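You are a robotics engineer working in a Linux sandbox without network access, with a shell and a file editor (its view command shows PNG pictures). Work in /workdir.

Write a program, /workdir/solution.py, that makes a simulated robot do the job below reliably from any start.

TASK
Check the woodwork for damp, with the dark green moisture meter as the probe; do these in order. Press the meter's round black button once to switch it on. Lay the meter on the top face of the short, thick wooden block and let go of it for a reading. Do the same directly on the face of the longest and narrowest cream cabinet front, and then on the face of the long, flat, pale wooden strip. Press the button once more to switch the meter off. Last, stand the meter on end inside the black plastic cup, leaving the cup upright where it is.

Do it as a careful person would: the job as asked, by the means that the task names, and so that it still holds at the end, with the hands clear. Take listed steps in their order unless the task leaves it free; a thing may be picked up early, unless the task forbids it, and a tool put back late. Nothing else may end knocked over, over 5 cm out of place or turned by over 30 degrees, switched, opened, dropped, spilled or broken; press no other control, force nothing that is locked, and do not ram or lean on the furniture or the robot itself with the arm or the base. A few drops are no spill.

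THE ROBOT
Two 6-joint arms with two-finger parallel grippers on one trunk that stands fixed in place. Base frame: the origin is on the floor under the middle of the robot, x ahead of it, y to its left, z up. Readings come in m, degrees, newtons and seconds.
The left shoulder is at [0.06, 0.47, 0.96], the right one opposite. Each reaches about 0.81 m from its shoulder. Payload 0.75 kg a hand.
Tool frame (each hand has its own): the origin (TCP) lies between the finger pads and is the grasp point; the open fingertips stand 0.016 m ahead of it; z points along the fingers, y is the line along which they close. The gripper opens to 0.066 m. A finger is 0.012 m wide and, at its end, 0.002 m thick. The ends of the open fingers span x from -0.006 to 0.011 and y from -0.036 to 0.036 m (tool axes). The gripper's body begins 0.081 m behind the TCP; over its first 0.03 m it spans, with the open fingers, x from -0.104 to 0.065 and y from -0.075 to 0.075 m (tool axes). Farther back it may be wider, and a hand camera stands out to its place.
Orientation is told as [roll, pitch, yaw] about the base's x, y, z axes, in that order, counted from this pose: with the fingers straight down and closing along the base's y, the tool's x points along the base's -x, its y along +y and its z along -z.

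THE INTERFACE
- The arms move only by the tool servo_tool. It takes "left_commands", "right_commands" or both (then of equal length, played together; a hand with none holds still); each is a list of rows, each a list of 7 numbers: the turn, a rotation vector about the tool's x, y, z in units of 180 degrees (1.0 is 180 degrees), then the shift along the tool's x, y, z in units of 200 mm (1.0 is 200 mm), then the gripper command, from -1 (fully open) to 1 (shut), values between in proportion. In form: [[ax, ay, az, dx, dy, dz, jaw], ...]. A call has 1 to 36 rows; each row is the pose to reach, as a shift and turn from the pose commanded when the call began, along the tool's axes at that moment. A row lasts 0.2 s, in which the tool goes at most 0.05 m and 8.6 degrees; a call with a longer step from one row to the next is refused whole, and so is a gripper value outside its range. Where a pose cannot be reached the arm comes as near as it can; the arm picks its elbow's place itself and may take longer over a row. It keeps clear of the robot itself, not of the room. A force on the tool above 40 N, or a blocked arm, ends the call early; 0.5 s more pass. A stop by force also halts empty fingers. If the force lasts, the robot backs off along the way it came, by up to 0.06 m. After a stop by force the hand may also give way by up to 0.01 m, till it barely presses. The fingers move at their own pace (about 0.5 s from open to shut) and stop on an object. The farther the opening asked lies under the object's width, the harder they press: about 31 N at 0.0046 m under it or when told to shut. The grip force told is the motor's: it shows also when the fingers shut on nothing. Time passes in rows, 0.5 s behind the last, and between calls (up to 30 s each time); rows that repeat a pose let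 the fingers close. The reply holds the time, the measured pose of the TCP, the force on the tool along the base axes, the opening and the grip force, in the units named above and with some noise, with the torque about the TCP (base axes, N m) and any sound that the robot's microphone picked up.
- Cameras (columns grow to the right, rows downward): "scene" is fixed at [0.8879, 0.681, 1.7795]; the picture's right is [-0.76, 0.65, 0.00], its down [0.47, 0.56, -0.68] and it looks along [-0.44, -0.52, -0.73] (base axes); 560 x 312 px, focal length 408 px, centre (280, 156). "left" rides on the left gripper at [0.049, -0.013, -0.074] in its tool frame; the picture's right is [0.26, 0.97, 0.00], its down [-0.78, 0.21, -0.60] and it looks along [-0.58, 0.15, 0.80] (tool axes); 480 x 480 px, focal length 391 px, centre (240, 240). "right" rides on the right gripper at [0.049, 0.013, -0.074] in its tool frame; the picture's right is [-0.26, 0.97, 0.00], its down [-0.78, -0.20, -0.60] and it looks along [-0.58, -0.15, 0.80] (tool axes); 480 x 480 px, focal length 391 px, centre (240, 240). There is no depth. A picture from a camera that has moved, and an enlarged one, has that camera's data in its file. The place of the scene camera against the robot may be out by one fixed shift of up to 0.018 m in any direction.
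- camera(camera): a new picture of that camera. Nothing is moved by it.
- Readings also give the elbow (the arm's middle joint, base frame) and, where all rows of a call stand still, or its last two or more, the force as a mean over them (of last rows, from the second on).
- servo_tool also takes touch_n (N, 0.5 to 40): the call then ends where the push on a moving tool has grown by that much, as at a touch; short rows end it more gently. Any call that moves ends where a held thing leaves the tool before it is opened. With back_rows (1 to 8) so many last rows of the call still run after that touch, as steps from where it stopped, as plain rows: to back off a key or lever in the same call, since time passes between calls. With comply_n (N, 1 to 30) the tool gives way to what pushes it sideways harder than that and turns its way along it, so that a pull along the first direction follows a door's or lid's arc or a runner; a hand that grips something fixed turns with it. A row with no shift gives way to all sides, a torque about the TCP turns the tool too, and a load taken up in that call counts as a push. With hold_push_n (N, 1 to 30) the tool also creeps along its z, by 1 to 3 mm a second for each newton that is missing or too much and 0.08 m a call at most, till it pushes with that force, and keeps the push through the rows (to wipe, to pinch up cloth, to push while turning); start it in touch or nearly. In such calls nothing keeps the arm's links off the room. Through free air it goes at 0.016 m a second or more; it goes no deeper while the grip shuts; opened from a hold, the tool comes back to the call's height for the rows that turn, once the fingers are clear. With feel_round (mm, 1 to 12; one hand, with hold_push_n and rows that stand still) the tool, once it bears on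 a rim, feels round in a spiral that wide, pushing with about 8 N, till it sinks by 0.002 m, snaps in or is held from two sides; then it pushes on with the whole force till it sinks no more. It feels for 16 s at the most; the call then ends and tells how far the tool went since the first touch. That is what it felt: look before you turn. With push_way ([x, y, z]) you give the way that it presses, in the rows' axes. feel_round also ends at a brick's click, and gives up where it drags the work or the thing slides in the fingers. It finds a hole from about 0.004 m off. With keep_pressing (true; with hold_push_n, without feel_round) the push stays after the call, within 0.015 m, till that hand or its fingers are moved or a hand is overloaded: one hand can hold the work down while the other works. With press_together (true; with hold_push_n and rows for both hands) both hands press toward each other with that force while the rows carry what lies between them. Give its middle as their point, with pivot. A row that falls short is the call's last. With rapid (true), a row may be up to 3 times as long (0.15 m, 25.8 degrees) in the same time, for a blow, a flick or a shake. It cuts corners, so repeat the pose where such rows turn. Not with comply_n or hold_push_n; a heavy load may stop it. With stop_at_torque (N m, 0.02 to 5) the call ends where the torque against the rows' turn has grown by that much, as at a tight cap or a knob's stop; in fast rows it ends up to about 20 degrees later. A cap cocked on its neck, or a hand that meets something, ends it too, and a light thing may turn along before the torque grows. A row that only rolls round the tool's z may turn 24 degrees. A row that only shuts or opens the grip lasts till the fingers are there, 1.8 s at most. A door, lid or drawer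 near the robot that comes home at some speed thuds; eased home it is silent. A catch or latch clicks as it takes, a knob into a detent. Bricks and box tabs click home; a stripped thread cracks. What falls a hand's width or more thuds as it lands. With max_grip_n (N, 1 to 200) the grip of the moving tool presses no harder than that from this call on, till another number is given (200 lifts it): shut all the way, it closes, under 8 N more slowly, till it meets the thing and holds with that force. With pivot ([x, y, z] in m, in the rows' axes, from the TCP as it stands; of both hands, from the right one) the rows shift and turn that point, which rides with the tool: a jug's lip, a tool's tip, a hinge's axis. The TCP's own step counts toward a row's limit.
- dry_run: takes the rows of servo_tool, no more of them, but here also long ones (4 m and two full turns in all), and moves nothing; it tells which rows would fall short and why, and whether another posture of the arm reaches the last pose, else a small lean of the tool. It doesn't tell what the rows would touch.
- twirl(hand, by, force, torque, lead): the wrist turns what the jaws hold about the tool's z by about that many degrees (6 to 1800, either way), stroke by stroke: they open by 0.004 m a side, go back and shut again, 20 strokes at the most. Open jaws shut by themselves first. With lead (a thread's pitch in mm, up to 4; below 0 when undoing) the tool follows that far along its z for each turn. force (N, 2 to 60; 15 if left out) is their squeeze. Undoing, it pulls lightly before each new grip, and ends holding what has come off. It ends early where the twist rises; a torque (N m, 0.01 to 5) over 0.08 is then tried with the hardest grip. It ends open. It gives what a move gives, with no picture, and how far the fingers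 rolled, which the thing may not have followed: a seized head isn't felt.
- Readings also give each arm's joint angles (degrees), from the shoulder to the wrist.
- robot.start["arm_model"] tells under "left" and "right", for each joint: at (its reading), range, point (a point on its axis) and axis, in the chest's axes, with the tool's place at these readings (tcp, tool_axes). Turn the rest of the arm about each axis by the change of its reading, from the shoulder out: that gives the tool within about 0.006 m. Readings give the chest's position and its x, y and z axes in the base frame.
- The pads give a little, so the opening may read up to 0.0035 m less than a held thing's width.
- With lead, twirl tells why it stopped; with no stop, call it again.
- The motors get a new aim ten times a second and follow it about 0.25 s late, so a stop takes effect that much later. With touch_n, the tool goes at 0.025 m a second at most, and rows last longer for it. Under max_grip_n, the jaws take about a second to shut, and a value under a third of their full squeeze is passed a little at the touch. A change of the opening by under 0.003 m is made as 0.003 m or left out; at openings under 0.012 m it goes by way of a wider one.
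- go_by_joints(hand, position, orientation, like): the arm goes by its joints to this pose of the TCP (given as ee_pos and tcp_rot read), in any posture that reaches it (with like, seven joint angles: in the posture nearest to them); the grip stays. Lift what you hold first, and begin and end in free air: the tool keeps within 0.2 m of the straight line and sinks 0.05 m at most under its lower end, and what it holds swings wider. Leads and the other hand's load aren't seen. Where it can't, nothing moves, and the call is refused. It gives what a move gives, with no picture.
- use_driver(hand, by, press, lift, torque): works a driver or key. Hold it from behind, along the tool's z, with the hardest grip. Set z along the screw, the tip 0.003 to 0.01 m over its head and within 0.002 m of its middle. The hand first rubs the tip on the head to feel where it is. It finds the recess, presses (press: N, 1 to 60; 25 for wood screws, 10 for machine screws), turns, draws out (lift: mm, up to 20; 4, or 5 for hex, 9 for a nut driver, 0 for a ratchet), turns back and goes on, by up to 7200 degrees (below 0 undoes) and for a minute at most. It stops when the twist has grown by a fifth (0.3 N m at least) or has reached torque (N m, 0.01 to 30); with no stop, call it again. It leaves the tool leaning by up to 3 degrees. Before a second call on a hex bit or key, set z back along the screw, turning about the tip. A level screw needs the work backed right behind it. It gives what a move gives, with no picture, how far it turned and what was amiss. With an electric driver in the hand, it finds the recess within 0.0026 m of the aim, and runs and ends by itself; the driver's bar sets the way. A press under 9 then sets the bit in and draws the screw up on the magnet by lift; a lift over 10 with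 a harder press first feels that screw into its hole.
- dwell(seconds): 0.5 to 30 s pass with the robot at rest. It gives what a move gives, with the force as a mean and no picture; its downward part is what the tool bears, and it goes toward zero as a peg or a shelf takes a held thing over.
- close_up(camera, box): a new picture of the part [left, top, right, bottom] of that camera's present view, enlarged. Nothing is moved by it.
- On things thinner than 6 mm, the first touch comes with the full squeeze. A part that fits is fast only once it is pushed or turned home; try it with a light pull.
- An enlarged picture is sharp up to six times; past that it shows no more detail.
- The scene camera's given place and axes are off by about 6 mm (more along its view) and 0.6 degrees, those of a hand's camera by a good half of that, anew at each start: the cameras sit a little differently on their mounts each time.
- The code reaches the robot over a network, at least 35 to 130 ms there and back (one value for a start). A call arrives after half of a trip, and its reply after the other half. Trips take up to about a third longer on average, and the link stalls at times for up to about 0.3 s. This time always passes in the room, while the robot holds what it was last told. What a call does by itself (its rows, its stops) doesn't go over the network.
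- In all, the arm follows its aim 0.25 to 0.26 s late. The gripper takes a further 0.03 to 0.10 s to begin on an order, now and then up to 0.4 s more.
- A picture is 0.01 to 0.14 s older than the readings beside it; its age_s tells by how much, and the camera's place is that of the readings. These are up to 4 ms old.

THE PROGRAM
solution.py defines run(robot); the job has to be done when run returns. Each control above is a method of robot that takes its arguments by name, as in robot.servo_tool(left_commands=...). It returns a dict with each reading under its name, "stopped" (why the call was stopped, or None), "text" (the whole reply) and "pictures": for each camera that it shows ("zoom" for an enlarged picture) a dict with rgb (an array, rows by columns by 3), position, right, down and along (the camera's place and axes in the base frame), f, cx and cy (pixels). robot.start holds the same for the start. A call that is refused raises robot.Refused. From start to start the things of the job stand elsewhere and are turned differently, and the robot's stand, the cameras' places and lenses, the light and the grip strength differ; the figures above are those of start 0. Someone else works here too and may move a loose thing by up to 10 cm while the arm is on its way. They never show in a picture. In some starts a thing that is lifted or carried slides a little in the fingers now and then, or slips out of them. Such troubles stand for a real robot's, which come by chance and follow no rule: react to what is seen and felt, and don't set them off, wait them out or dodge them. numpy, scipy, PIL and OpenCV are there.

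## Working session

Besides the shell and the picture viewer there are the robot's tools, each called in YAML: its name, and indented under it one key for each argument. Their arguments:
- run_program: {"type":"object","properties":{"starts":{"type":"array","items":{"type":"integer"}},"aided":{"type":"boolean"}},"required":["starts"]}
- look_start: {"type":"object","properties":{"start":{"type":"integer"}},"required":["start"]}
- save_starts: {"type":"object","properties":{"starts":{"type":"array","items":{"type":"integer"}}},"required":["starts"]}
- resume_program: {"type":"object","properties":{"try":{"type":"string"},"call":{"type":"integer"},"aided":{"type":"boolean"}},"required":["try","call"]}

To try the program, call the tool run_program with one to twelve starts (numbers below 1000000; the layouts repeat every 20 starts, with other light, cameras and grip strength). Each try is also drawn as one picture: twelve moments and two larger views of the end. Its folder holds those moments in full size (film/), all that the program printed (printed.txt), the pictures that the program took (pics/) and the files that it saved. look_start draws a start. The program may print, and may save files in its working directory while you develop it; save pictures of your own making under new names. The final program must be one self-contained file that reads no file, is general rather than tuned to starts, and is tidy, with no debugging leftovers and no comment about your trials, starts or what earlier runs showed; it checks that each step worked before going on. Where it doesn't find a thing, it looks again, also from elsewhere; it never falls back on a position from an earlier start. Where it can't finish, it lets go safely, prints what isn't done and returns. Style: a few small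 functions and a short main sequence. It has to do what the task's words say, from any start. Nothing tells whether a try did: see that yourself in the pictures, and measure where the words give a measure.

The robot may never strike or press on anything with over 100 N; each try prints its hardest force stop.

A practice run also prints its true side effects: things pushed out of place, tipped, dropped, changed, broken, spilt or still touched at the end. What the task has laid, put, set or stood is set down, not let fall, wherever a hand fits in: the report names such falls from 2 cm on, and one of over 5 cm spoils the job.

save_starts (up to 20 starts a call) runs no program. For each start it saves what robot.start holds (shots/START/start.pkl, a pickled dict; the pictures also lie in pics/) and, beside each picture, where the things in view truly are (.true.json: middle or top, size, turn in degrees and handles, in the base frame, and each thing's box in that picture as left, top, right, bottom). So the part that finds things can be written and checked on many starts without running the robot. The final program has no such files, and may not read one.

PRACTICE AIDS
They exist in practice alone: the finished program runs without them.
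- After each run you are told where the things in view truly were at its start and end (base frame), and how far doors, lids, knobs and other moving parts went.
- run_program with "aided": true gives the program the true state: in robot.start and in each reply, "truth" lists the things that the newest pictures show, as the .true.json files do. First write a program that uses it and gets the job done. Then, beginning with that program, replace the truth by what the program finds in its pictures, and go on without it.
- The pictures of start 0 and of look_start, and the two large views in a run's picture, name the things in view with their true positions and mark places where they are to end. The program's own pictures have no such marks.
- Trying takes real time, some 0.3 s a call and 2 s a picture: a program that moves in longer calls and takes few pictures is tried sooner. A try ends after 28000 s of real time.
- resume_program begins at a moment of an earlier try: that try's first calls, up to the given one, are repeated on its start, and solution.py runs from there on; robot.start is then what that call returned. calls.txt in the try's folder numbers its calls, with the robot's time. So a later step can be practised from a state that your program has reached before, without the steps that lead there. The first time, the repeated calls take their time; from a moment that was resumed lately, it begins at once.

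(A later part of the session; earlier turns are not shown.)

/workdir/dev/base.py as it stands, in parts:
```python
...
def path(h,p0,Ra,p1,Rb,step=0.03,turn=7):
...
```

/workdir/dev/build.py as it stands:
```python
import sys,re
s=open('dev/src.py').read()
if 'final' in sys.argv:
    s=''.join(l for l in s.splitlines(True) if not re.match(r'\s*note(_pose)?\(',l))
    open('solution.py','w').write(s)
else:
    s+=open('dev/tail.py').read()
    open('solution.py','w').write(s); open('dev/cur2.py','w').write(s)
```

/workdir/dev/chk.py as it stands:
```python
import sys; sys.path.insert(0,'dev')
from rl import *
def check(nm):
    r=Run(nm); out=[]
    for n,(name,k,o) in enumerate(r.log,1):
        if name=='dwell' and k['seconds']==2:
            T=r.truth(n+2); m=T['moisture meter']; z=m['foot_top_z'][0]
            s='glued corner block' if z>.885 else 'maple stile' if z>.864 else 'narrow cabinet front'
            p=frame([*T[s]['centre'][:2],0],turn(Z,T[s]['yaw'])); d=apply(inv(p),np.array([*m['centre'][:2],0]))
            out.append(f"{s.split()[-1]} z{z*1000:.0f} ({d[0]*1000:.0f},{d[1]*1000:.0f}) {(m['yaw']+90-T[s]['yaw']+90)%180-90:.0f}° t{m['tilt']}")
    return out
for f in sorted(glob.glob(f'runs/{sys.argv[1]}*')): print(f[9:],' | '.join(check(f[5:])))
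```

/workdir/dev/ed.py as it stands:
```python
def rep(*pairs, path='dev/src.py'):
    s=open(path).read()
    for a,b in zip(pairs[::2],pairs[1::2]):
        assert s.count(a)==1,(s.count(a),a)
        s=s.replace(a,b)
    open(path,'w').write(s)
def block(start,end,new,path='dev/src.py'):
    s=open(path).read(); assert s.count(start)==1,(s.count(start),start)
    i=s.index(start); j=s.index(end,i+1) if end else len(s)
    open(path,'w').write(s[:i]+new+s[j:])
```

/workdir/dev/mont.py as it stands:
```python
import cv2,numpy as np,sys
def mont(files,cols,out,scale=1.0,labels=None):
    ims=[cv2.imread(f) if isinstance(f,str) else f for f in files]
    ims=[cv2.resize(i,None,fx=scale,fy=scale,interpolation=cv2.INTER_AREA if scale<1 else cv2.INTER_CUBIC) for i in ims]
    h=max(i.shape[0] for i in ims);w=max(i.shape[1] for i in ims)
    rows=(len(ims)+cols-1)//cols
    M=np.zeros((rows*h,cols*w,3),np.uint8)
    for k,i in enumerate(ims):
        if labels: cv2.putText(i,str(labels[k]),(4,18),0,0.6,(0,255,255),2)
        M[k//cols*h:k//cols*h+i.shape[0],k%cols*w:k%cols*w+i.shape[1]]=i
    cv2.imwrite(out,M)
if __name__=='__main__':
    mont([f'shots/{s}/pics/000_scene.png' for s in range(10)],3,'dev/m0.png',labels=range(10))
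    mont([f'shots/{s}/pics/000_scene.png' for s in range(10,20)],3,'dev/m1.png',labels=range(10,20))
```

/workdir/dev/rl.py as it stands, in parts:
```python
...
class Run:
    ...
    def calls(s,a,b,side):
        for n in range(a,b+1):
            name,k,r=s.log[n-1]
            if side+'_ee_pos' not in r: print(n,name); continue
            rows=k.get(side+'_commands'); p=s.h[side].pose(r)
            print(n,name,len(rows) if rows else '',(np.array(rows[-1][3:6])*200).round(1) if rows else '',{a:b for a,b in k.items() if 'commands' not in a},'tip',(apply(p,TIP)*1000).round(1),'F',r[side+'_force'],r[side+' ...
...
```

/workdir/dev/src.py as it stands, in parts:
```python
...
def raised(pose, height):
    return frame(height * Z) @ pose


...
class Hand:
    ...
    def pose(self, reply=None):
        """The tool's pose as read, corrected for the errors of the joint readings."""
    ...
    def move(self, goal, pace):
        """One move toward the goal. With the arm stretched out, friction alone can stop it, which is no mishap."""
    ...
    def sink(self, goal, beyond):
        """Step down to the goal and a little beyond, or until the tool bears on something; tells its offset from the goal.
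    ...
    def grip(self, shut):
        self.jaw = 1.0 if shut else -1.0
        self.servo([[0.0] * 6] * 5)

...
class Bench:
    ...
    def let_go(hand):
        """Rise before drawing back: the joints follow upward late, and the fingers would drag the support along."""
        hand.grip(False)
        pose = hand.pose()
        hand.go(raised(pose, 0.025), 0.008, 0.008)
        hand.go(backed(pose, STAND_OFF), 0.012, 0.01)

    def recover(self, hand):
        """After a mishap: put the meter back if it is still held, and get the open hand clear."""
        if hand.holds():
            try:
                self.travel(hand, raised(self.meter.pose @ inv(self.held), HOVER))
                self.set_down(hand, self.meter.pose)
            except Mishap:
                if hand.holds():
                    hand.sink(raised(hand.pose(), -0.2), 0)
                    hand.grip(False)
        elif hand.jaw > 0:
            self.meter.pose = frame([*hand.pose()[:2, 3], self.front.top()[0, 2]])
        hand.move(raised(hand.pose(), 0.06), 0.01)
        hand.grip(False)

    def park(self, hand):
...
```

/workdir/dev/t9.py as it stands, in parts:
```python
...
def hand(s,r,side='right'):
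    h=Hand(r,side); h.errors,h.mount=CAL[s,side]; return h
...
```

run_program:
  starts: [80,83,84,89,90,92]
  aided: true

```text
start 80: the program ran to its end; ended at 555 s after 342 calls; force stops 0; side effects: none; picture: runs/020_start80/film.png
truly, at the start (base frame, m): moisture meter button middle [0.445, -0.248, 0.889], slid to -0.0 (shut 0.0, open 0.004); moisture meter middle [0.457, -0.256, 0.871], turned -123.0 degrees; glued corner block middle [0.682, -0.27, 0.877], turned -12.0 degrees; narrow cabinet front middle [0.405, 0.228, 0.848], turned 88.0 degrees; maple stile middle [0.418, 0.08, 0.859], turned 89.0 degrees; black plastic cup middle [0.555, -0.129, 0.887], turned 90.0 degrees; right hinge arm middle [0.316, -0.289, 0.89], turned to -0.0 degrees (shut 0.0, open 80.0); short cabinet front middle [0.471, 0.142, 0.829], turned 89.0 degrees
truly, at the end (base frame, m): moisture meter button middle [0.54, -0.129, 0.917], slid to -0.0 (shut 0.0, open 0.004); moisture meter middle [0.558, -0.129, 0.903], turned 91.0 degrees; glued corner block middle [0.682, -0.27, 0.877], turned -11.0 degrees; narrow cabinet front middle [0.405, 0.228, 0.848], turned 88.0 degrees; maple stile middle [0.417, 0.08, 0.859], turned 89.0 degrees; black plastic cup middle [0.556, -0.129, 0.887], turned 91.0 degrees; right hinge arm middle [0.316, -0.289, 0.89], turned to -0.0 degrees (shut 0.0, open 80.0); left hinge arm middle [0.32, -0.67, 0.89], turned to -0.0 degrees (shut 0.0, open 80.0); plain cabinet front middle [0.526, -0.505, 0.829], turned 89.0 degrees; hinged cabinet front middle [0.553, -0.485, 0.85], turned 91.0 degrees
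truly, parts that move: moisture meter button slides from 0 (shut) to 4 (open) mm: -0 at the start, -0 to -0 on the way, -0 at the end; right hinge arm turns from 0 (shut) to 80 (open) degrees: -0 at the start, -0 to -0 on the way, -0 at the end; left hinge arm turns from 0 (shut) to 80 (open) degrees: -0 at the start, -0 to -0 on the way, -0 at the end
[71 145s] MISHAP the meter is not where it was
[258 424s] MISHAP the cup does not show under the meter
[288 473s] MISHAP the meter is not where it was

start 83: the program ran to its end; ended at 611 s after 355 calls; force stops 0; side effects: none; picture: runs/020_start83/film.png
truly, at the start (base frame, m): moisture meter middle [0.62, -0.289, 0.871], turned -97.0 degrees; glued corner block middle [0.73, -0.3, 0.877], turned -94.0 degrees; narrow cabinet front middle [0.455, 0.178, 0.848], turned 88.0 degrees; maple stile middle [0.468, 0.03, 0.859], turned 89.0 degrees; black plastic cup middle [0.605, -0.179, 0.887], turned 90.0 degrees; left hinge arm middle [0.37, -0.72, 0.89], turned to -0.0 degrees (shut 0.0, open 80.0)
truly, at the end (base frame, m): moisture meter button middle [0.592, -0.176, 0.917], slid to -0.0 (shut 0.0, open 0.004); moisture meter middle [0.609, -0.179, 0.903], turned 81.0 degrees; glued corner block middle [0.731, -0.3, 0.877], turned -94.0 degrees; narrow cabinet front middle [0.455, 0.178, 0.848], turned 88.0 degrees; maple stile middle [0.468, 0.03, 0.859], turned 89.0 degrees; black plastic cup middle [0.609, -0.179, 0.887], turned 91.0 degrees; right hinge arm middle [0.366, -0.339, 0.89], turned to -0.0 degrees (shut 0.0, open 80.0); left hinge arm middle [0.37, -0.72, 0.89], turned to -0.0 degrees (shut 0.0, open 80.0)
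truly, parts that move: left hinge arm turns from 0 (shut) to 80 (open) degrees: -0 at the start, -0 to -0 on the way, -0 at the end; right hinge arm turns from 0 (shut) to 80 (open) degrees: -0 at the start, -0 to -0 on the way, -0 at the end; moisture meter button slides from 0 (shut) to 4 (open) mm: -0 at the start, -0 to -0 on the way, -0 at the end
[71 146s] MISHAP the meter is not where it was
[85 176s] MISHAP the meter is not where it was
[98 198s] MISHAP the meter is not where it was
[147 275s] MISHAP the meter is not where it was
[155 290s] MISHAP the meter is not where it was
[301 526s] MISHAP the meter is not where it was

start 84: the program ran to its end; ended at 670 s after 399 calls; force stops 0; side effects: none; picture: runs/020_start84/film.png
truly, at the start (base frame, m): moisture meter middle [0.582, -0.356, 0.871], turned 69.0 degrees; glued corner block middle [0.727, -0.327, 0.877], turned 4.0 degrees; narrow cabinet front middle [0.405, 0.128, 0.848], turned 88.0 degrees; maple stile middle [0.418, -0.02, 0.859], turned 89.0 degrees; black plastic cup middle [0.555, -0.229, 0.887], turned 90.0 degrees; left hinge arm middle [0.32, -0.77, 0.89], turned to -0.0 degrees (shut 0.0, open 80.0); right hinge arm middle [0.316, -0.389, 0.89], turned to -0.0 degrees (shut 0.0, open 80.0)
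truly, at the end (base frame, m): moisture meter button middle [0.539, -0.227, 0.889], slid to -0.0 (shut 0.0, open 0.004); moisture meter middle [0.557, -0.229, 0.903], turned -98.0 degrees; glued corner block middle [0.727, -0.327, 0.877], turned 4.0 degrees; narrow cabinet front middle [0.405, 0.128, 0.848], turned 88.0 degrees; maple stile middle [0.417, -0.019, 0.859], turned 89.0 degrees; black plastic cup middle [0.557, -0.229, 0.887], turned 91.0 degrees; right hinge arm middle [0.316, -0.389, 0.89], turned to -0.0 degrees (shut 0.0, open 80.0); left hinge arm middle [0.32, -0.77, 0.89], turned to -0.0 degrees (shut 0.0, open 80.0); hinged cabinet front middle [0.553, -0.585, 0.85], turned 91.0 degrees; plain cabinet front middle [0.526, -0.605, 0.829], turned 89.0 degrees
truly, parts that move: left hinge arm turns from 0 (shut) to 80 (open) degrees: -0 at the start, -0 to -0 on the way, -0 at the end; right hinge arm turns from 0 (shut) to 80 (open) degrees: -0 at the start, -0 to -0 on the way, -0 at the end; moisture meter button slides from 0 (shut) to 4 (open) mm: -0 at the start, -0 to -0 on the way, -0 at the end
[83 152s] MISHAP the meter or the block is out of reach
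[140 233s] MISHAP the meter is not where it was
[218 358s] MISHAP the meter is not where it was
[264 431s] MISHAP the meter is not where it was
[272 447s] MISHAP the meter is not where it was
[280 463s] MISHAP the meter is not where it was
[288 480s] MISHAP the meter is not where it was
[333 559s] MISHAP the cup does not show under the meter

start 89: the program ran to its end; ended at 261 s after 143 calls; force stops 0; side effects: none; picture: runs/020_start89/film.png
truly, at the start (base frame, m): moisture meter button middle [0.452, -0.257, 0.889], slid to -0.0 (shut 0.0, open 0.004); moisture meter middle [0.466, -0.253, 0.871], turned -72.0 degrees; glued corner block middle [0.695, -0.244, 0.877], turned 128.0 degrees; narrow cabinet front middle [0.405, 0.228, 0.848], turned 88.0 degrees; maple stile middle [0.418, 0.08, 0.859], turned 89.0 degrees; black plastic cup middle [0.555, -0.129, 0.887], turned 90.0 degrees; right hinge arm middle [0.316, -0.289, 0.89], turned to -0.0 degrees (shut 0.0, open 80.0); short cabinet front middle [0.471, 0.142, 0.829], turned 89.0 degrees
truly, at the end (base frame, m): moisture meter button middle [0.443, -0.26, 0.889], slid to -0.0 (shut 0.0, open 0.004); moisture meter middle [0.457, -0.256, 0.871], turned -73.0 degrees; glued corner block middle [0.695, -0.244, 0.877], turned 128.0 degrees; narrow cabinet front middle [0.405, 0.228, 0.848], turned 88.0 degrees; maple stile middle [0.418, 0.08, 0.859], turned 89.0 degrees; black plastic cup middle [0.555, -0.129, 0.887], turned 90.0 degrees; right hinge arm middle [0.316, -0.289, 0.89], turned to -0.0 degrees (shut 0.0, open 80.0); left hinge arm middle [0.32, -0.67, 0.89], turned to -0.0 degrees (shut 0.0, open 80.0); plain cabinet front middle [0.526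, -0.505, 0.829], turned 89.0 degrees; hinged cabinet front middle [0.553, -0.485, 0.85], turned 91.0 degrees
truly, parts that move: moisture meter button slides from 0 (shut) to 4 (open) mm: -0 at the start, -0 to -0 on the way, -0 at the end; right hinge arm turns from 0 (shut) to 80 (open) degrees: -0 at the start, -0 to -0 on the way, -0 at the end; left hinge arm turns from 0 (shut) to 80 (open) degrees: -0 at the start, -0 to -0 on the way, -0 at the end
[53 124s] MISHAP the meter is not where it was
[61 135s] MISHAP the meter is not where it was
[84 166s] MISHAP the meter or the block is out of reach
[96 184s] MISHAP the meter is not where it was
[108 203s] MISHAP the meter is not where it was
[129 236s] MISHAP the meter slipped from the fingers
[130 237s] MISHAP the arm was stopped on its way
[142 257s] MISHAP the meter is not where it was
Stopped: the meter is not where it was. Not done: the reading on the block, the reading on the cabinet front, the reading on its panel, the reading on the strip, switching the meter off, standing the meter in the cup.

start 90: the program ran to its end; ended at 634 s after 381 calls; force stops 0; side effects: none; picture: runs/020_start90/film.png
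truly, at the start (base frame, m): moisture meter button middle [0.438, -0.228, 0.889], slid to -0.0 (shut 0.0, open 0.004); moisture meter middle [0.452, -0.232, 0.871], turned -108.0 degrees; glued corner block middle [0.744, -0.269, 0.877], turned 25.0 degrees; narrow cabinet front middle [0.455, 0.228, 0.848], turned 88.0 degrees; maple stile middle [0.468, 0.08, 0.859], turned 89.0 degrees; black plastic cup middle [0.605, -0.129, 0.887], turned 90.0 degrees; right hinge arm middle [0.366, -0.289, 0.89], turned to -0.0 degrees (shut 0.0, open 80.0); short cabinet front middle [0.521, 0.142, 0.829], turned 89.0 degrees
truly, at the end (base frame, m): moisture meter button middle [0.59, -0.128, 0.917], slid to -0.0 (shut 0.0, open 0.004); moisture meter middle [0.608, -0.128, 0.903], turned 91.0 degrees; glued corner block middle [0.743, -0.272, 0.877], turned 26.0 degrees; narrow cabinet front middle [0.455, 0.228, 0.848], turned 88.0 degrees; maple stile middle [0.466, 0.081, 0.859], turned 88.0 degrees; black plastic cup middle [0.606, -0.128, 0.887], turned 92.0 degrees; right hinge arm middle [0.366, -0.289, 0.89], turned to -0.0 degrees (shut 0.0, open 80.0); left hinge arm middle [0.37, -0.67, 0.89], turned to -0.0 degrees (shut 0.0, open 80.0)
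truly, parts that move: moisture meter button slides from 0 (shut) to 4 (open) mm: -0 at the start, -0 to -0 on the way, -0 at the end; right hinge arm turns from 0 (shut) to 80 (open) degrees: -0 at the start, -0 to -0 on the way, -0 at the end; left hinge arm turns from 0 (shut) to 80 (open) degrees: -0 at the start, -0 to -0 on the way, -0 at the end
[53 114s] MISHAP the meter is not where it was
[61 127s] MISHAP the meter is not where it was
[88 169s] MISHAP the meter is not where it was
[100 190s] MISHAP the meter is not where it was
[147 262s] MISHAP the meter is not where it was
[155 278s] MISHAP the meter is not where it was
[314 526s] MISHAP the cup does not show under the meter

start 92: the program ran to its end; ended at 747 s after 444 calls; force stops 2, the hardest at 40 N; side effects: none; picture: runs/020_start92/film.png
truly, at the start (base frame, m): moisture meter button middle [0.423, -0.27, 0.889], slid to -0.0 (shut 0.0, open 0.004); moisture meter middle [0.409, -0.273, 0.871], turned 103.0 degrees; glued corner block middle [0.723, -0.332, 0.877], turned 4.0 degrees; narrow cabinet front middle [0.405, 0.178, 0.848], turned 88.0 degrees; maple stile middle [0.418, 0.03, 0.859], turned 89.0 degrees; black plastic cup middle [0.555, -0.179, 0.887], turned 90.0 degrees; right hinge arm middle [0.316, -0.339, 0.89], turned to -0.0 degrees (shut 0.0, open 80.0)
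truly, at the end (base frame, m): moisture meter button middle [0.54, -0.17, 0.889], slid to -0.0 (shut 0.0, open 0.004); moisture meter middle [0.556, -0.179, 0.903], turned -119.0 degrees; glued corner block middle [0.723, -0.332, 0.877], turned 4.0 degrees; narrow cabinet front middle [0.405, 0.178, 0.848], turned 88.0 degrees; maple stile middle [0.417, 0.03, 0.859], turned 89.0 degrees; black plastic cup middle [0.555, -0.179, 0.887], turned 90.0 degrees; right hinge arm middle [0.316, -0.339, 0.89], turned to -0.0 degrees (shut 0.0, open 80.0); left hinge arm middle [0.32, -0.72, 0.89], turned to -0.0 degrees (shut 0.0, open 80.0); plain cabinet front middle [0.526, -0.555, 0.829], turned 89.0 degrees; hinged cabinet front middle [0.553, -0.535, 0.85], turned 91.0 degrees
truly, parts that move: moisture meter button slides from 0 (shut) to 4 (open) mm: -0 at the start, -0 to -0 on the way, -0 at the end; right hinge arm turns from 0 (shut) to 80 (open) degrees: -0 at the start, -0 to -0 on the way, -0 at the end; left hinge arm turns from 0 (shut) to 80 (open) degrees: -0 at the start, -0 to -0 on the way, -0 at the end
[53 120s] MISHAP the meter is not where it was
[61 132s] MISHAP the meter is not where it was
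[128 233s] MISHAP the meter is not where it was
[141 258s] MISHAP the fingers do not get down beside the meter
[182 331s] MISHAP the meter is not where it was
[190 343s] MISHAP the meter is not where it was
[234 408s] MISHAP the meter is not where it was
[246 427s] MISHAP the meter is not where it was
[329 559s] MISHAP the cup does not show under the meter
[359 611s] MISHAP the meter is not where it was
[375 637s] MISHAP the meter is not where it was
[391 661s] MISHAP the meter is not where it was
```

```bash
cd /workdir; python3 dev/chk.py 020; grep -h -E "FAKE (block|strip)|watch" runs/020*/notes.txt | cut -c1-100 | head -50; python3 - <<'E'
import sys; sys.path.insert(0,'dev')
from rl import *
r=Run('020_start89'); r.calls(126,133,'right')
r=Run('020_start92'); r.calls(130,143,'right')
E
awk -F'[][ ]' '$2>=128 && $2<=143' runs/020_start92/notes.txt | cut -c1-170; grep STOP runs/020_start89/notes.txt  runs/020_start92/notes.txt
```

```text
start80 block z896 (5,-1) 0° t0 | front z858 (-223,82) -1° t0 | front z850 (79,-1) 0° t0 | stile z869 (-62,-1) 1° t0
start83 block z896 (-3,7) 80° t0 | front z858 (-179,96) 1° t0 | front z850 (77,-1) 0° t0 | stile z869 (-39,-5) 2° t0
start84 block z896 (-13,1) 0° t0 | front z858 (-134,89) -1° t0 | front z850 (82,-2) 0° t0 | stile z869 (21,-2) -1° t0
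start89 
start90 block z896 (2,0) -29° t0 | front z858 (-220,79) 1° t0 | front z850 (77,2) 0° t0 | stile z869 (-82,-4) 2° t0
start92 block z896 (-9,-0) 11° t0 | front z858 (-184,82) 0° t0 | front z850 (74,-1) 0° t0 | stile z869 (-30,-3) 0° t0
[67 139s] FAKE block [-0.018  0.046  0.   ]
[95 180s] watch block 0.6 0.6 [0. 0.]
[181 310s] FAKE strip [-0.032 -0.054  0.   ]
[196 331s] watch strip 0.24 0.76 [28. 52.]
[198 333s] watch strip 0.67 0.67 [0. 0.]
[67 138s] FAKE block [0.066 0.016 0.   ]
[124 239s] watch block 0.74 0.74 [-4. -8.]
[233 420s] FAKE strip [ 0.019 -0.039  0.   ]
[249 444s] watch strip 0.41 0.78 [-16.  36.]
[252 446s] watch strip 0.78 0.78 [-4.  4.]
[67 131s] FAKE block [-0.02  -0.023  0.   ]
[83 152s] watch block 0.33 0.61 [20. 28.]
[121 204s] watch block 0.63 0.63 [0. 0.]
[214 352s] FAKE strip [-0.053 -0.07   0.   ]
[241 392s] watch strip 0.61 0.7 [ 4. 16.]
[83 166s] FAKE block [0.011 0.059 0.   ]
[84 161s] FAKE block [ 0.022 -0.076  0.   ]
[125 228s] watch block -0.19 0.17 [-48. -88.]
[230 397s] FAKE strip [0.037 0.    0.   ]
[245 420s] watch strip 0.42 0.73 [-40.  -4.]
[248 423s] watch strip 0.41 0.45 [-20. -16.]
[83 164s] FAKE block [ 0.009 -0.078  0.   ]
[101 194s] watch block -0.3 0.45 [-8. 76.]
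[108 201s] watch block 0.59 0.59 [0. 0.]
[230 403s] FAKE strip [-0.05  -0.038  0.   ]
[269 459s] watch strip 0.81 0.81 [4. 0.]
126 servo_tool 2 [ 2.7 -0.1  4.2] {} tip [ 460.7 -253.3  872.2] F [2.3, 1.0, 5.3] 0.0659  
127 servo_tool 2 [ 2.7 -0.1  4.2] {} tip [ 460.7 -253.8  867.5] F [2.8, 0.9, 5.9] 0.0659  
128 servo_tool 5 [0. 0. 0.] {} tip [ 460.8 -253.3  867.2] F [-1.2, -3.0, 2.1] 0.0542  
129 servo_tool 4 [-32.9   1.1 -50.2] {} tip [ 455.7 -254.5  911. ] F [1.1, 1.4, 0.1] 0.0 stopped in row 4 (right hand): the held thing left the tool; the comma 
130 servo_tool 7 [-30.9   0.5 -51.4] {} tip [ 454.6 -254.9  911.3] F [2.5, 2.1, 1.5] 0.0 stopped in row 1 (right hand): the held thing left the tool; the comma 
131 servo_tool 7 [-30.3   0.4 -51.8] {} tip [ 452.5 -254.9  958.9] F [1.0, 0.7, -8.5] 0.0  
132 servo_tool 5 [0. 0. 0.] {} tip [ 452.8 -255.3  961.3] F [7.3, 4.1, -1.9] 0.0659  
133 servo_tool 15 [ -9.6 -13.4 -56.6] {} tip [ 423.1 -265.7 1035.7] F [-16.7, -4.5, -5.6] 0.0659  
130 servo_tool 5 [0. 0. 0.] {} tip [ 674.3 -274.6 1044.8] F [30.5, 13.3, 7.7] 0.0659  
131 servo_tool 23 [-29.4 -13.1  21.4] {} tip [ 720.3 -280.4 1059.5] F [14.8, 3.9, -0.2] 0.0659  
132 dwell   {'seconds': 0.5} tip [ 720.4 -280.7 1060.1] F [12.4, 2.8, -1.2] 0.0659  
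133 camera
134 servo_tool 22 [-102.9   -1.6  -18.5] {} tip [ 660.7 -340.9  979.2] F [15.3, 4.3, -1.3] 0.0659  
135 dwell   {'seconds': 0.5} tip [ 660.4 -341.4  979.2] F [10.3, 2.6, -2.7] 0.0659  
136 camera
137 servo_tool 7 [-22.6  -1.5  58.9] {} tip [ 709.7 -335.7  963. ] F [-28.8, -7.1, -6.6] 0.0659  
138 servo_tool 3 [ 9.7  4.4 18. ] {} tip [ 711.6 -331.5  942.6] F [-13.0, -3.8, -0.2] 0.0659  
139 servo_tool 4 [7.3 0.5 9.5] {} tip [ 712.6 -331.1  932.2] F [9.0, 1.6, 6.7] 0.0659  
140 servo_tool 4 [8.2 0.4 8.9] {} tip [ 713.6 -331.   923. ] F [19.5, 4.0, 8.9] 0.0659  
141 servo_tool 4 [9.  0.5 8.4] {} tip [ 714.4 -330.9  923.1] F [29.0, 6.7, 15.3] 0.0659  
142 servo_tool 7 [-34.8  -3.  -48.8] {} tip [ 708.1 -330.8  965.6] F [-29.9, -6.8, -6.1] 0.0659  
143 servo_tool 5 [0. 0. 0.] {} tip [ 708.3 -330.9  965.9] F [-28.7, -5.7, -6.5] 0.0659  
[128 233s]     meter q 0.56 at [ 0.706 -0.265  0.904] yaw 1 err [-7.5 68.3 -4.6] -14.4 tilt 0
[128 233s] MISHAP the meter is not where it was
[133 243s] rec meter [0.55]
[133 243s]     meter q 0.71 at [ 0.709 -0.332  0.907] yaw 15 err [-4.6  0.6 -2.5] 0.2 tilt 0
[133 243s] plan right cabinet front 91.5 lean 32 tip [0.    0.    0.009] posture [  0.45  30.41  34.67 -54.53]
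[136 250s]     meter q 0.79 at [ 0.711 -0.332  0.906] yaw 15 err [-3.2  1.4 -2.6] 0.3 tilt 0
[141 258s] sink 16 [ 3.1  0.8 20.6] [29.0, 6.7, 15.3]
[141 258s] MISHAP the fingers do not get down beside the meter
runs/020_start89/notes.txt:[129 236s] STOP stopped in row 4 (right hand): the held thing left the tool; the commanded pose is now the measured 
runs/020_start89/notes.txt:[130 237s] STOP stopped in row 1 (right hand): the held thing left the tool; the commanded pose is now the measured 
runs/020_start92/notes.txt:[105 198s] STOP stopped in row 5 (right hand): the force on the tool passed its limit at 40 N (the readings are from
runs/020_start92/notes.txt:[111 206s] STOP stopped in row 5 (right hand): the force on the tool passed its limit at 40 N (the readings are from
```

```bash
cd /workdir; python3 - <<'E'
import sys; sys.path.insert(0,'dev')
from ed import *
rep('''                    hand.sink(raised(hand.pose(), -0.2), 0)
                    hand.grip(False)
''','''                    hand.sink(raised(hand.pose(), -0.2), 0)
''','''        hand.move(raised(hand.pose(), 0.06), 0.01)
        hand.grip(False)
''','''        hand.grip(False)
        hand.move(raised(hand.pose(), 0.06), 0.01)
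''')
E
python3 dev/build.py; cp dev/src.py dev/src_021.py
```

```text
(no output)
```

run_program:
  starts: [100,102,103,104,105,107,109,110,112,115,117,119]
  aided: true

```text
start 100: the program ran to its end; ended at 465 s after 272 calls; force stops 0; side effects: none; picture: runs/021_start100/film.png
truly, at the start (base frame, m): moisture meter button middle [0.445, -0.248, 0.889], slid to -0.0 (shut 0.0, open 0.004); moisture meter middle [0.457, -0.256, 0.871], turned -123.0 degrees; glued corner block middle [0.682, -0.27, 0.877], turned -12.0 degrees; narrow cabinet front middle [0.405, 0.228, 0.848], turned 88.0 degrees; maple stile middle [0.418, 0.08, 0.859], turned 89.0 degrees; black plastic cup middle [0.555, -0.129, 0.887], turned 90.0 degrees; right hinge arm middle [0.316, -0.289, 0.89], turned to -0.0 degrees (shut 0.0, open 80.0); short cabinet front middle [0.471, 0.142, 0.829], turned 89.0 degrees
truly, at the end (base frame, m): moisture meter button middle [0.54, -0.13, 0.917], slid to -0.0 (shut 0.0, open 0.004); moisture meter middle [0.558, -0.129, 0.903], turned 92.0 degrees; glued corner block middle [0.682, -0.27, 0.877], turned -11.0 degrees; narrow cabinet front middle [0.405, 0.228, 0.848], turned 88.0 degrees; maple stile middle [0.418, 0.08, 0.859], turned 89.0 degrees; black plastic cup middle [0.556, -0.129, 0.887], turned 93.0 degrees; right hinge arm middle [0.316, -0.289, 0.89], turned to -0.0 degrees (shut 0.0, open 80.0); left hinge arm middle [0.32, -0.67, 0.89], turned to -0.0 degrees (shut 0.0, open 80.0); plain cabinet front middle [0.526, -0.505, 0.829], turned 89.0 degrees; hinged cabinet front middle [0.553, -0.485, 0.85], turned 91.0 degrees
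truly, parts that move: moisture meter button slides from 0 (shut) to 4 (open) mm: -0 at the start, -0 to -0 on the way, -0 at the end; right hinge arm turns from 0 (shut) to 80 (open) degrees: -0 at the start, -0 to -0 on the way, -0 at the end; left hinge arm turns from 0 (shut) to 80 (open) degrees: -0 at the start, -0 to -0 on the way, -0 at the end

start 102: the program ran to its end; ended at 449 s after 272 calls; force stops 0; side effects: none; picture: runs/021_start102/film.png
truly, at the start (base frame, m): moisture meter button middle [0.599, -0.352, 0.889], slid to -0.0 (shut 0.0, open 0.004); moisture meter middle [0.584, -0.352, 0.871], turned 89.0 degrees; glued corner block middle [0.731, -0.353, 0.877], turned -73.0 degrees; narrow cabinet front middle [0.405, 0.128, 0.848], turned 88.0 degrees; maple stile middle [0.418, -0.019, 0.859], turned 89.0 degrees; black plastic cup middle [0.555, -0.228, 0.887], turned 90.0 degrees; right hinge arm middle [0.317, -0.389, 0.89], turned to -0.0 degrees (shut 0.0, open 80.0)
truly, at the end (base frame, m): moisture meter button middle [0.545, -0.217, 0.889], slid to -0.0 (shut 0.0, open 0.004); moisture meter middle [0.557, -0.231, 0.903], turned -140.0 degrees; glued corner block middle [0.731, -0.352, 0.877], turned -73.0 degrees; narrow cabinet front middle [0.405, 0.128, 0.848], turned 88.0 degrees; maple stile middle [0.418, -0.019, 0.859], turned 89.0 degrees; black plastic cup middle [0.556, -0.23, 0.887], turned 90.0 degrees; right hinge arm middle [0.317, -0.389, 0.89], turned to -0.0 degrees (shut 0.0, open 80.0); left hinge arm middle [0.321, -0.77, 0.89], turned to -0.0 degrees (shut 0.0, open 80.0); hinged cabinet front middle [0.553, -0.585, 0.85], turned 91.0 degrees; plain cabinet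 front middle [0.526, -0.605, 0.829], turned 89.0 degrees
truly, parts that move: moisture meter button slides from 0 (shut) to 4 (open) mm: -0 at the start, -0 to 0.4 on the way, -0 at the end; right hinge arm turns from 0 (shut) to 80 (open) degrees: -0 at the start, -0 to -0 on the way, -0 at the end; left hinge arm turns from 0 (shut) to 80 (open) degrees: -0 at the start, -0 to -0 on the way, -0 at the end

start 103: the program ran to its end; ended at 467 s after 279 calls; force stops 0; side effects: none; picture: runs/021_start103/film.png
truly, at the start (base frame, m): moisture meter button middle [0.606, -0.287, 0.889], slid to -0.0 (shut 0.0, open 0.004); moisture meter middle [0.62, -0.289, 0.871], turned -97.0 degrees; glued corner block middle [0.73, -0.3, 0.877], turned -94.0 degrees; narrow cabinet front middle [0.455, 0.178, 0.848], turned 88.0 degrees; maple stile middle [0.468, 0.03, 0.859], turned 89.0 degrees; black plastic cup middle [0.605, -0.179, 0.887], turned 90.0 degrees; right hinge arm middle [0.366, -0.339, 0.89], turned to -0.0 degrees (shut 0.0, open 80.0)
truly, at the end (base frame, m): moisture meter button middle [0.596, -0.192, 0.917], slid to -0.0 (shut 0.0, open 0.004); moisture meter middle [0.605, -0.177, 0.903], turned 149.0 degrees; glued corner block middle [0.73, -0.3, 0.877], turned -94.0 degrees; narrow cabinet front middle [0.455, 0.178, 0.848], turned 88.0 degrees; maple stile middle [0.469, 0.03, 0.859], turned 89.0 degrees; black plastic cup middle [0.605, -0.177, 0.887], turned 90.0 degrees; right hinge arm middle [0.366, -0.339, 0.89], turned to -0.0 degrees (shut 0.0, open 80.0); left hinge arm middle [0.37, -0.72, 0.89], turned to -0.0 degrees (shut 0.0, open 80.0)
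truly, parts that move: moisture meter button slides from 0 (shut) to 4 (open) mm: -0 at the start, -0 to -0 on the way, -0 at the end; right hinge arm turns from 0 (shut) to 80 (open) degrees: -0 at the start, -0 to -0 on the way, -0 at the end; left hinge arm turns from 0 (shut) to 80 (open) degrees: -0 at the start, -0 to -0 on the way, -0 at the end

start 104: the program ran to its end; ended at 446 s after 274 calls; force stops 0; side effects: none; picture: runs/021_start104/film.png
truly, at the start (base frame, m): moisture meter button middle [0.595, -0.361, 0.889], slid to -0.0 (shut 0.0, open 0.004); moisture meter middle [0.582, -0.356, 0.871], turned 69.0 degrees; glued corner block middle [0.727, -0.327, 0.877], turned 4.0 degrees; narrow cabinet front middle [0.405, 0.128, 0.848], turned 88.0 degrees; maple stile middle [0.418, -0.02, 0.859], turned 89.0 degrees; black plastic cup middle [0.555, -0.229, 0.887], turned 90.0 degrees; right hinge arm middle [0.316, -0.389, 0.89], turned to -0.0 degrees (shut 0.0, open 80.0)
truly, at the end (base frame, m): moisture meter button middle [0.545, -0.221, 0.889], slid to -0.0 (shut 0.0, open 0.004); moisture meter middle [0.559, -0.233, 0.903], turned -130.0 degrees; glued corner block middle [0.727, -0.327, 0.877], turned 4.0 degrees; narrow cabinet front middle [0.405, 0.128, 0.848], turned 88.0 degrees; maple stile middle [0.421, -0.02, 0.859], turned 88.0 degrees; black plastic cup middle [0.559, -0.232, 0.887], turned 90.0 degrees; right hinge arm middle [0.316, -0.389, 0.89], turned to -0.0 degrees (shut 0.0, open 80.0); left hinge arm middle [0.32, -0.77, 0.89], turned to -0.0 degrees (shut 0.0, open 80.0); hinged cabinet front middle [0.553, -0.585, 0.85], turned 91.0 degrees; plain cabinet front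 middle [0.526, -0.605, 0.829], turned 89.0 degrees
truly, parts that move: moisture meter button slides from 0 (shut) to 4 (open) mm: -0 at the start, -0 to -0 on the way, -0 at the end; right hinge arm turns from 0 (shut) to 80 (open) degrees: -0 at the start, -0 to -0 on the way, -0 at the end; left hinge arm turns from 0 (shut) to 80 (open) degrees: -0 at the start, -0 to -0 on the way, -0 at the end

start 105: the program ran to its end; ended at 451 s after 273 calls; force stops 1, the hardest at 40 N; side effects: none; picture: runs/021_start105/film.png
truly, at the start (base frame, m): moisture meter button middle [0.443, -0.235, 0.889], slid to -0.0 (shut 0.0, open 0.004); moisture meter middle [0.456, -0.229, 0.871], turned -65.0 degrees; glued corner block middle [0.663, -0.247, 0.877], turned 124.0 degrees; narrow cabinet front middle [0.455, 0.228, 0.848], turned 88.0 degrees; maple stile middle [0.468, 0.08, 0.859], turned 89.0 degrees; black plastic cup middle [0.605, -0.129, 0.887], turned 90.0 degrees; right hinge arm middle [0.366, -0.289, 0.89], turned to -0.0 degrees (shut 0.0, open 80.0); short cabinet front middle [0.521, 0.142, 0.829], turned 89.0 degrees
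truly, at the end (base frame, m): moisture meter button middle [0.59, -0.129, 0.917], slid to -0.0 (shut 0.0, open 0.004); moisture meter middle [0.608, -0.129, 0.903], turned 90.0 degrees; glued corner block middle [0.663, -0.247, 0.877], turned 124.0 degrees; narrow cabinet front middle [0.455, 0.228, 0.848], turned 88.0 degrees; maple stile middle [0.468, 0.08, 0.859], turned 89.0 degrees; black plastic cup middle [0.606, -0.129, 0.887], turned 90.0 degrees; right hinge arm middle [0.366, -0.289, 0.89], turned to -0.0 degrees (shut 0.0, open 80.0); left hinge arm middle [0.37, -0.67, 0.89], turned to -0.0 degrees (shut 0.0, open 80.0)
truly, parts that move: moisture meter button slides from 0 (shut) to 4 (open) mm: -0 at the start, -0 to -0 on the way, -0 at the end; right hinge arm turns from 0 (shut) to 80 (open) degrees: -0 at the start, -0 to -0 on the way, -0 at the end; left hinge arm turns from 0 (shut) to 80 (open) degrees: -0 at the start, -0 to -0 on the way, -0 at the end

start 107: the program ran to its end; ended at 484 s after 294 calls; force stops 0; side effects: none; picture: runs/021_start107/film.png
truly, at the start (base frame, m): moisture meter button middle [0.465, -0.211, 0.889], slid to -0.0 (shut 0.0, open 0.004); moisture meter middle [0.466, -0.225, 0.871], turned -176.0 degrees; glued corner block middle [0.646, -0.255, 0.877], turned 87.0 degrees; narrow cabinet front middle [0.405, 0.228, 0.848], turned 88.0 degrees; maple stile middle [0.418, 0.08, 0.859], turned 89.0 degrees; black plastic cup middle [0.555, -0.129, 0.887], turned 90.0 degrees; right hinge arm middle [0.316, -0.289, 0.89], turned to -0.0 degrees (shut 0.0, open 80.0); short cabinet front middle [0.471, 0.142, 0.829], turned 89.0 degrees
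truly, at the end (base frame, m): moisture meter button middle [0.542, -0.12, 0.889], slid to -0.0 (shut 0.0, open 0.004); moisture meter middle [0.558, -0.127, 0.903], turned -110.0 degrees; glued corner block middle [0.646, -0.255, 0.877], turned 87.0 degrees; narrow cabinet front middle [0.405, 0.228, 0.848], turned 88.0 degrees; maple stile middle [0.418, 0.081, 0.859], turned 89.0 degrees; black plastic cup middle [0.557, -0.126, 0.887], turned 91.0 degrees; right hinge arm middle [0.316, -0.289, 0.89], turned to -0.0 degrees (shut 0.0, open 80.0); left hinge arm middle [0.32, -0.67, 0.89], turned to -0.0 degrees (shut 0.0, open 80.0); plain cabinet front middle [0.526, -0.505, 0.829], turned 89.0 degrees; hinged cabinet front middle [0.553, -0.485, 0.85], turned 91.0 degrees
truly, parts that move: moisture meter button slides from 0 (shut) to 4 (open) mm: -0 at the start, -0 to -0 on the way, -0 at the end; right hinge arm turns from 0 (shut) to 80 (open) degrees: -0 at the start, -0 to -0 on the way, -0 at the end; left hinge arm turns from 0 (shut) to 80 (open) degrees: -0 at the start, -0 to -0 on the way, -0 at the end
[151 272s] MISHAP the meter slipped from the fingers

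start 109: the program ran to its end; ended at 452 s after 269 calls; force stops 0; side effects: none; picture: runs/021_start109/film.png
truly, at the start (base frame, m): moisture meter button middle [0.452, -0.257, 0.889], slid to -0.0 (shut 0.0, open 0.004); moisture meter middle [0.466, -0.253, 0.871], turned -72.0 degrees; glued corner block middle [0.695, -0.244, 0.877], turned 128.0 degrees; narrow cabinet front middle [0.405, 0.228, 0.848], turned 88.0 degrees; maple stile middle [0.418, 0.08, 0.859], turned 89.0 degrees; black plastic cup middle [0.555, -0.129, 0.887], turned 90.0 degrees; right hinge arm middle [0.316, -0.289, 0.89], turned to -0.0 degrees (shut 0.0, open 80.0); short cabinet front middle [0.471, 0.142, 0.829], turned 89.0 degrees
truly, at the end (base frame, m): moisture meter button middle [0.538, -0.127, 0.917], slid to -0.0 (shut 0.0, open 0.004); moisture meter middle [0.556, -0.127, 0.903], turned 92.0 degrees; glued corner block middle [0.695, -0.244, 0.877], turned 128.0 degrees; narrow cabinet front middle [0.405, 0.228, 0.848], turned 88.0 degrees; maple stile middle [0.418, 0.081, 0.859], turned 89.0 degrees; black plastic cup middle [0.555, -0.127, 0.887], turned 90.0 degrees; right hinge arm middle [0.316, -0.289, 0.89], turned to -0.0 degrees (shut 0.0, open 80.0); left hinge arm middle [0.32, -0.67, 0.89], turned to -0.0 degrees (shut 0.0, open 80.0); plain cabinet front middle [0.526, -0.505, 0.829], turned 89.0 degrees; hinged cabinet front middle [0.553, -0.485, 0.85], turned 91.0 degrees
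truly, parts that move: moisture meter button slides from 0 (shut) to 4 (open) mm: -0 at the start, -0 to -0 on the way, -0 at the end; right hinge arm turns from 0 (shut) to 80 (open) degrees: -0 at the start, -0 to -0 on the way, -0 at the end; left hinge arm turns from 0 (shut) to 80 (open) degrees: -0 at the start, -0 to -0 on the way, -0 at the end

start 110: the program ran to its end; ended at 468 s after 274 calls; force stops 0; side effects: none; picture: runs/021_start110/film.png
truly, at the start (base frame, m): moisture meter button middle [0.438, -0.228, 0.889], slid to -0.0 (shut 0.0, open 0.004); moisture meter middle [0.452, -0.232, 0.871], turned -108.0 degrees; glued corner block middle [0.744, -0.269, 0.877], turned 25.0 degrees; narrow cabinet front middle [0.455, 0.228, 0.848], turned 88.0 degrees; maple stile middle [0.468, 0.08, 0.859], turned 89.0 degrees; black plastic cup middle [0.605, -0.129, 0.887], turned 90.0 degrees; right hinge arm middle [0.366, -0.289, 0.89], turned to -0.0 degrees (shut 0.0, open 80.0)
truly, at the end (base frame, m): moisture meter button middle [0.591, -0.128, 0.917], slid to -0.0 (shut 0.0, open 0.004); moisture meter middle [0.608, -0.128, 0.903], turned 91.0 degrees; glued corner block middle [0.745, -0.268, 0.877], turned 25.0 degrees; narrow cabinet front middle [0.455, 0.228, 0.848], turned 89.0 degrees; maple stile middle [0.467, 0.081, 0.859], turned 89.0 degrees; black plastic cup middle [0.607, -0.128, 0.887], turned 92.0 degrees; right hinge arm middle [0.366, -0.289, 0.89], turned to -0.0 degrees (shut 0.0, open 80.0); left hinge arm middle [0.37, -0.67, 0.89], turned to -0.0 degrees (shut 0.0, open 80.0)
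truly, parts that move: moisture meter button slides from 0 (shut) to 4 (open) mm: -0 at the start, -0 to -0 on the way, -0 at the end; right hinge arm turns from 0 (shut) to 80 (open) degrees: -0 at the start, -0 to -0 on the way, -0 at the end; left hinge arm turns from 0 (shut) to 80 (open) degrees: -0 at the start, -0 to -0 on the way, -0 at the end

start 112: the program ran to its end; ended at 285 s after 155 calls; force stops 0; side effects: moisture meter on the floor; picture: runs/021_start112/film.png
truly, at the start (base frame, m): moisture meter button middle [0.423, -0.27, 0.889], slid to -0.0 (shut 0.0, open 0.004); moisture meter middle [0.409, -0.273, 0.871], turned 103.0 degrees; glued corner block middle [0.723, -0.332, 0.877], turned 4.0 degrees; narrow cabinet front middle [0.405, 0.178, 0.848], turned 88.0 degrees; maple stile middle [0.418, 0.03, 0.859], turned 89.0 degrees; black plastic cup middle [0.555, -0.179, 0.887], turned 90.0 degrees; right hinge arm middle [0.316, -0.339, 0.89], turned to -0.0 degrees (shut 0.0, open 80.0); short cabinet front middle [0.471, 0.092, 0.829], turned 89.0 degrees; hinged cabinet front middle [0.553, -0.535, 0.85], turned 91.0 degrees
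truly, at the end (base frame, m): moisture meter middle [0.545, 0.053, 0.02], turned 78.0 degrees; glued corner block middle [0.723, -0.332, 0.877], turned 4.0 degrees; narrow cabinet front middle [0.405, 0.178, 0.848], turned 88.0 degrees; maple stile middle [0.418, 0.03, 0.859], turned 89.0 degrees; black plastic cup middle [0.555, -0.179, 0.887], turned 90.0 degrees; right hinge arm middle [0.316, -0.339, 0.89], turned to -0.0 degrees (shut 0.0, open 80.0); left hinge arm middle [0.32, -0.72, 0.89], turned to -0.0 degrees (shut 0.0, open 80.0); plain cabinet front middle [0.526, -0.555, 0.829], turned 89.0 degrees; hinged cabinet front middle [0.553, -0.535, 0.85], turned 91.0 degrees
truly, parts that move: moisture meter button slides from 0 (shut) to 4 (open) mm: -0 at the start, -0 to 1.1 on the way, 1.1 at the end; right hinge arm turns from 0 (shut) to 80 (open) degrees: -0 at the start, -0 to -0 on the way, -0 at the end; left hinge arm turns from 0 (shut) to 80 (open) degrees: -0 at the start, -0 to -0 on the way, -0 at the end
[144 269s] MISHAP the meter is out of reach
[146 273s] MISHAP the meter is out of reach
[148 276s] MISHAP the meter is out of reach
[150 279s] MISHAP the meter is out of reach
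[152 281s] MISHAP the meter is out of reach
[154 284s] MISHAP the meter is out of reach
Stopped: the meter is out of reach. Not done: the reading on the cabinet front, the reading on its panel, the reading on the strip, switching the meter off, standing the meter in the cup.

start 115: the program ran to its end; ended at 440 s after 267 calls; force stops 0; side effects: none; picture: runs/021_start115/film.png
truly, at the start (base frame, m): moisture meter button middle [0.4, -0.265, 0.889], slid to -0.0 (shut 0.0, open 0.004); moisture meter middle [0.413, -0.258, 0.871], turned -63.0 degrees; glued corner block middle [0.703, -0.21, 0.877], turned -174.0 degrees; narrow cabinet front middle [0.405, 0.228, 0.848], turned 88.0 degrees; maple stile middle [0.418, 0.08, 0.859], turned 89.0 degrees; black plastic cup middle [0.555, -0.129, 0.887], turned 90.0 degrees; right hinge arm middle [0.316, -0.289, 0.89], turned to -0.0 degrees (shut 0.0, open 80.0); short cabinet front middle [0.471, 0.142, 0.829], turned 89.0 degrees; hinged cabinet front middle [0.553, -0.485, 0.85], turned 91.0 degrees; plain cabinet front middle [0.526, -0.505, 0.829], turned 89.0 degrees
truly, at the end (base frame, m): moisture meter button middle [0.541, -0.128, 0.917], slid to -0.0 (shut 0.0, open 0.004); moisture meter middle [0.559, -0.128, 0.903], turned 90.0 degrees; glued corner block middle [0.703, -0.21, 0.877], turned -174.0 degrees; narrow cabinet front middle [0.405, 0.228, 0.848], turned 88.0 degrees; maple stile middle [0.416, 0.081, 0.859], turned 88.0 degrees; black plastic cup middle [0.558, -0.128, 0.887], turned 91.0 degrees; right hinge arm middle [0.316, -0.29, 0.89], turned to -0.0 degrees (shut 0.0, open 80.0); left hinge arm middle [0.32, -0.67, 0.89], turned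 to -0.0 degrees (shut 0.0, open 80.0); plain cabinet front middle [0.526, -0.505, 0.829], turned 89.0 degrees; hinged cabinet front middle [0.553, -0.485, 0.85], turned 91.0 degrees
truly, parts that move: moisture meter button slides from 0 (shut) to 4 (open) mm: -0 at the start, -0 to -0 on the way, -0 at the end; right hinge arm turns from 0 (shut) to 80 (open) degrees: -0 at the start, -0 to -0 on the way, -0 at the end; left hinge arm turns from 0 (shut) to 80 (open) degrees: -0 at the start, -0 to -0 on the way, -0 at the end

start 117: the program ran to its end; ended at 480 s after 277 calls; force stops 0; side effects: none; picture: runs/021_start117/film.png
truly, at the start (base frame, m): moisture meter button middle [0.528, -0.28, 0.889], slid to -0.0 (shut 0.0, open 0.004); moisture meter middle [0.514, -0.277, 0.871], turned 78.0 degrees; glued corner block middle [0.704, -0.324, 0.877], turned -171.0 degrees; narrow cabinet front middle [0.455, 0.178, 0.848], turned 88.0 degrees; maple stile middle [0.468, 0.03, 0.859], turned 89.0 degrees; black plastic cup middle [0.605, -0.179, 0.887], turned 90.0 degrees; right hinge arm middle [0.366, -0.339, 0.89], turned to -0.0 degrees (shut 0.0, open 80.0); short cabinet front middle [0.521, 0.092, 0.829], turned 89.0 degrees
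truly, at the end (base frame, m): moisture meter button middle [0.588, -0.179, 0.889], slid to -0.0 (shut 0.0, open 0.004); moisture meter middle [0.606, -0.182, 0.903], turned -99.0 degrees; glued corner block middle [0.704, -0.324, 0.877], turned -172.0 degrees; narrow cabinet front middle [0.455, 0.178, 0.848], turned 88.0 degrees; maple stile middle [0.466, 0.031, 0.859], turned 88.0 degrees; black plastic cup middle [0.605, -0.182, 0.887], turned 89.0 degrees; right hinge arm middle [0.366, -0.339, 0.89], turned to -0.0 degrees (shut 0.0, open 80.0); left hinge arm middle [0.37, -0.72, 0.89], turned to -0.0 degrees (shut 0.0, open 80.0)
truly, parts that move: moisture meter button slides from 0 (shut) to 4 (open) mm: -0 at the start, -0 to -0 on the way, -0 at the end; right hinge arm turns from 0 (shut) to 80 (open) degrees: -0 at the start, -0 to -0 on the way, -0 at the end; left hinge arm turns from 0 (shut) to 80 (open) degrees: -0 at the start, -0 to -0 on the way, -0 at the end

start 119: the program ran to its end; ended at 458 s after 273 calls; force stops 0; side effects: none; picture: runs/021_start119/film.png
truly, at the start (base frame, m): moisture meter button middle [0.522, -0.256, 0.889], slid to -0.0 (shut 0.0, open 0.004); moisture meter middle [0.536, -0.256, 0.871], turned -90.0 degrees; glued corner block middle [0.754, -0.274, 0.877], turned -171.0 degrees; narrow cabinet front middle [0.405, 0.228, 0.848], turned 88.0 degrees; maple stile middle [0.418, 0.08, 0.859], turned 89.0 degrees; black plastic cup middle [0.555, -0.129, 0.887], turned 90.0 degrees; right hinge arm middle [0.316, -0.289, 0.89], turned to -0.0 degrees (shut 0.0, open 80.0); short cabinet front middle [0.471, 0.142, 0.829], turned 89.0 degrees
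truly, at the end (base frame, m): moisture meter button middle [0.539, -0.131, 0.917], slid to -0.0 (shut 0.0, open 0.004); moisture meter middle [0.556, -0.131, 0.903], turned 90.0 degrees; glued corner block middle [0.754, -0.274, 0.877], turned -170.0 degrees; narrow cabinet front middle [0.405, 0.228, 0.848], turned 88.0 degrees; maple stile middle [0.414, 0.081, 0.859], turned 87.0 degrees; black plastic cup middle [0.556, -0.131, 0.887], turned 89.0 degrees; right hinge arm middle [0.316, -0.289, 0.89], turned to -0.0 degrees (shut 0.0, open 80.0); left hinge arm middle [0.32, -0.67, 0.89], turned to -0.0 degrees (shut 0.0, open 80.0); plain cabinet front middle [0.526, -0.505, 0.829], turned 89.0 degrees; hinged cabinet front middle [0.553, -0.485, 0.85], turned 91.0 degrees
truly, parts that move: moisture meter button slides from 0 (shut) to 4 (open) mm: -0 at the start, -0 to -0 on the way, -0 at the end; right hinge arm turns from 0 (shut) to 80 (open) degrees: -0 at the start, -0 to -0 on the way, -0 at the end; left hinge arm turns from 0 (shut) to 80 (open) degrees: -0 at the start, -0 to -0 on the way, -0 at the end
```

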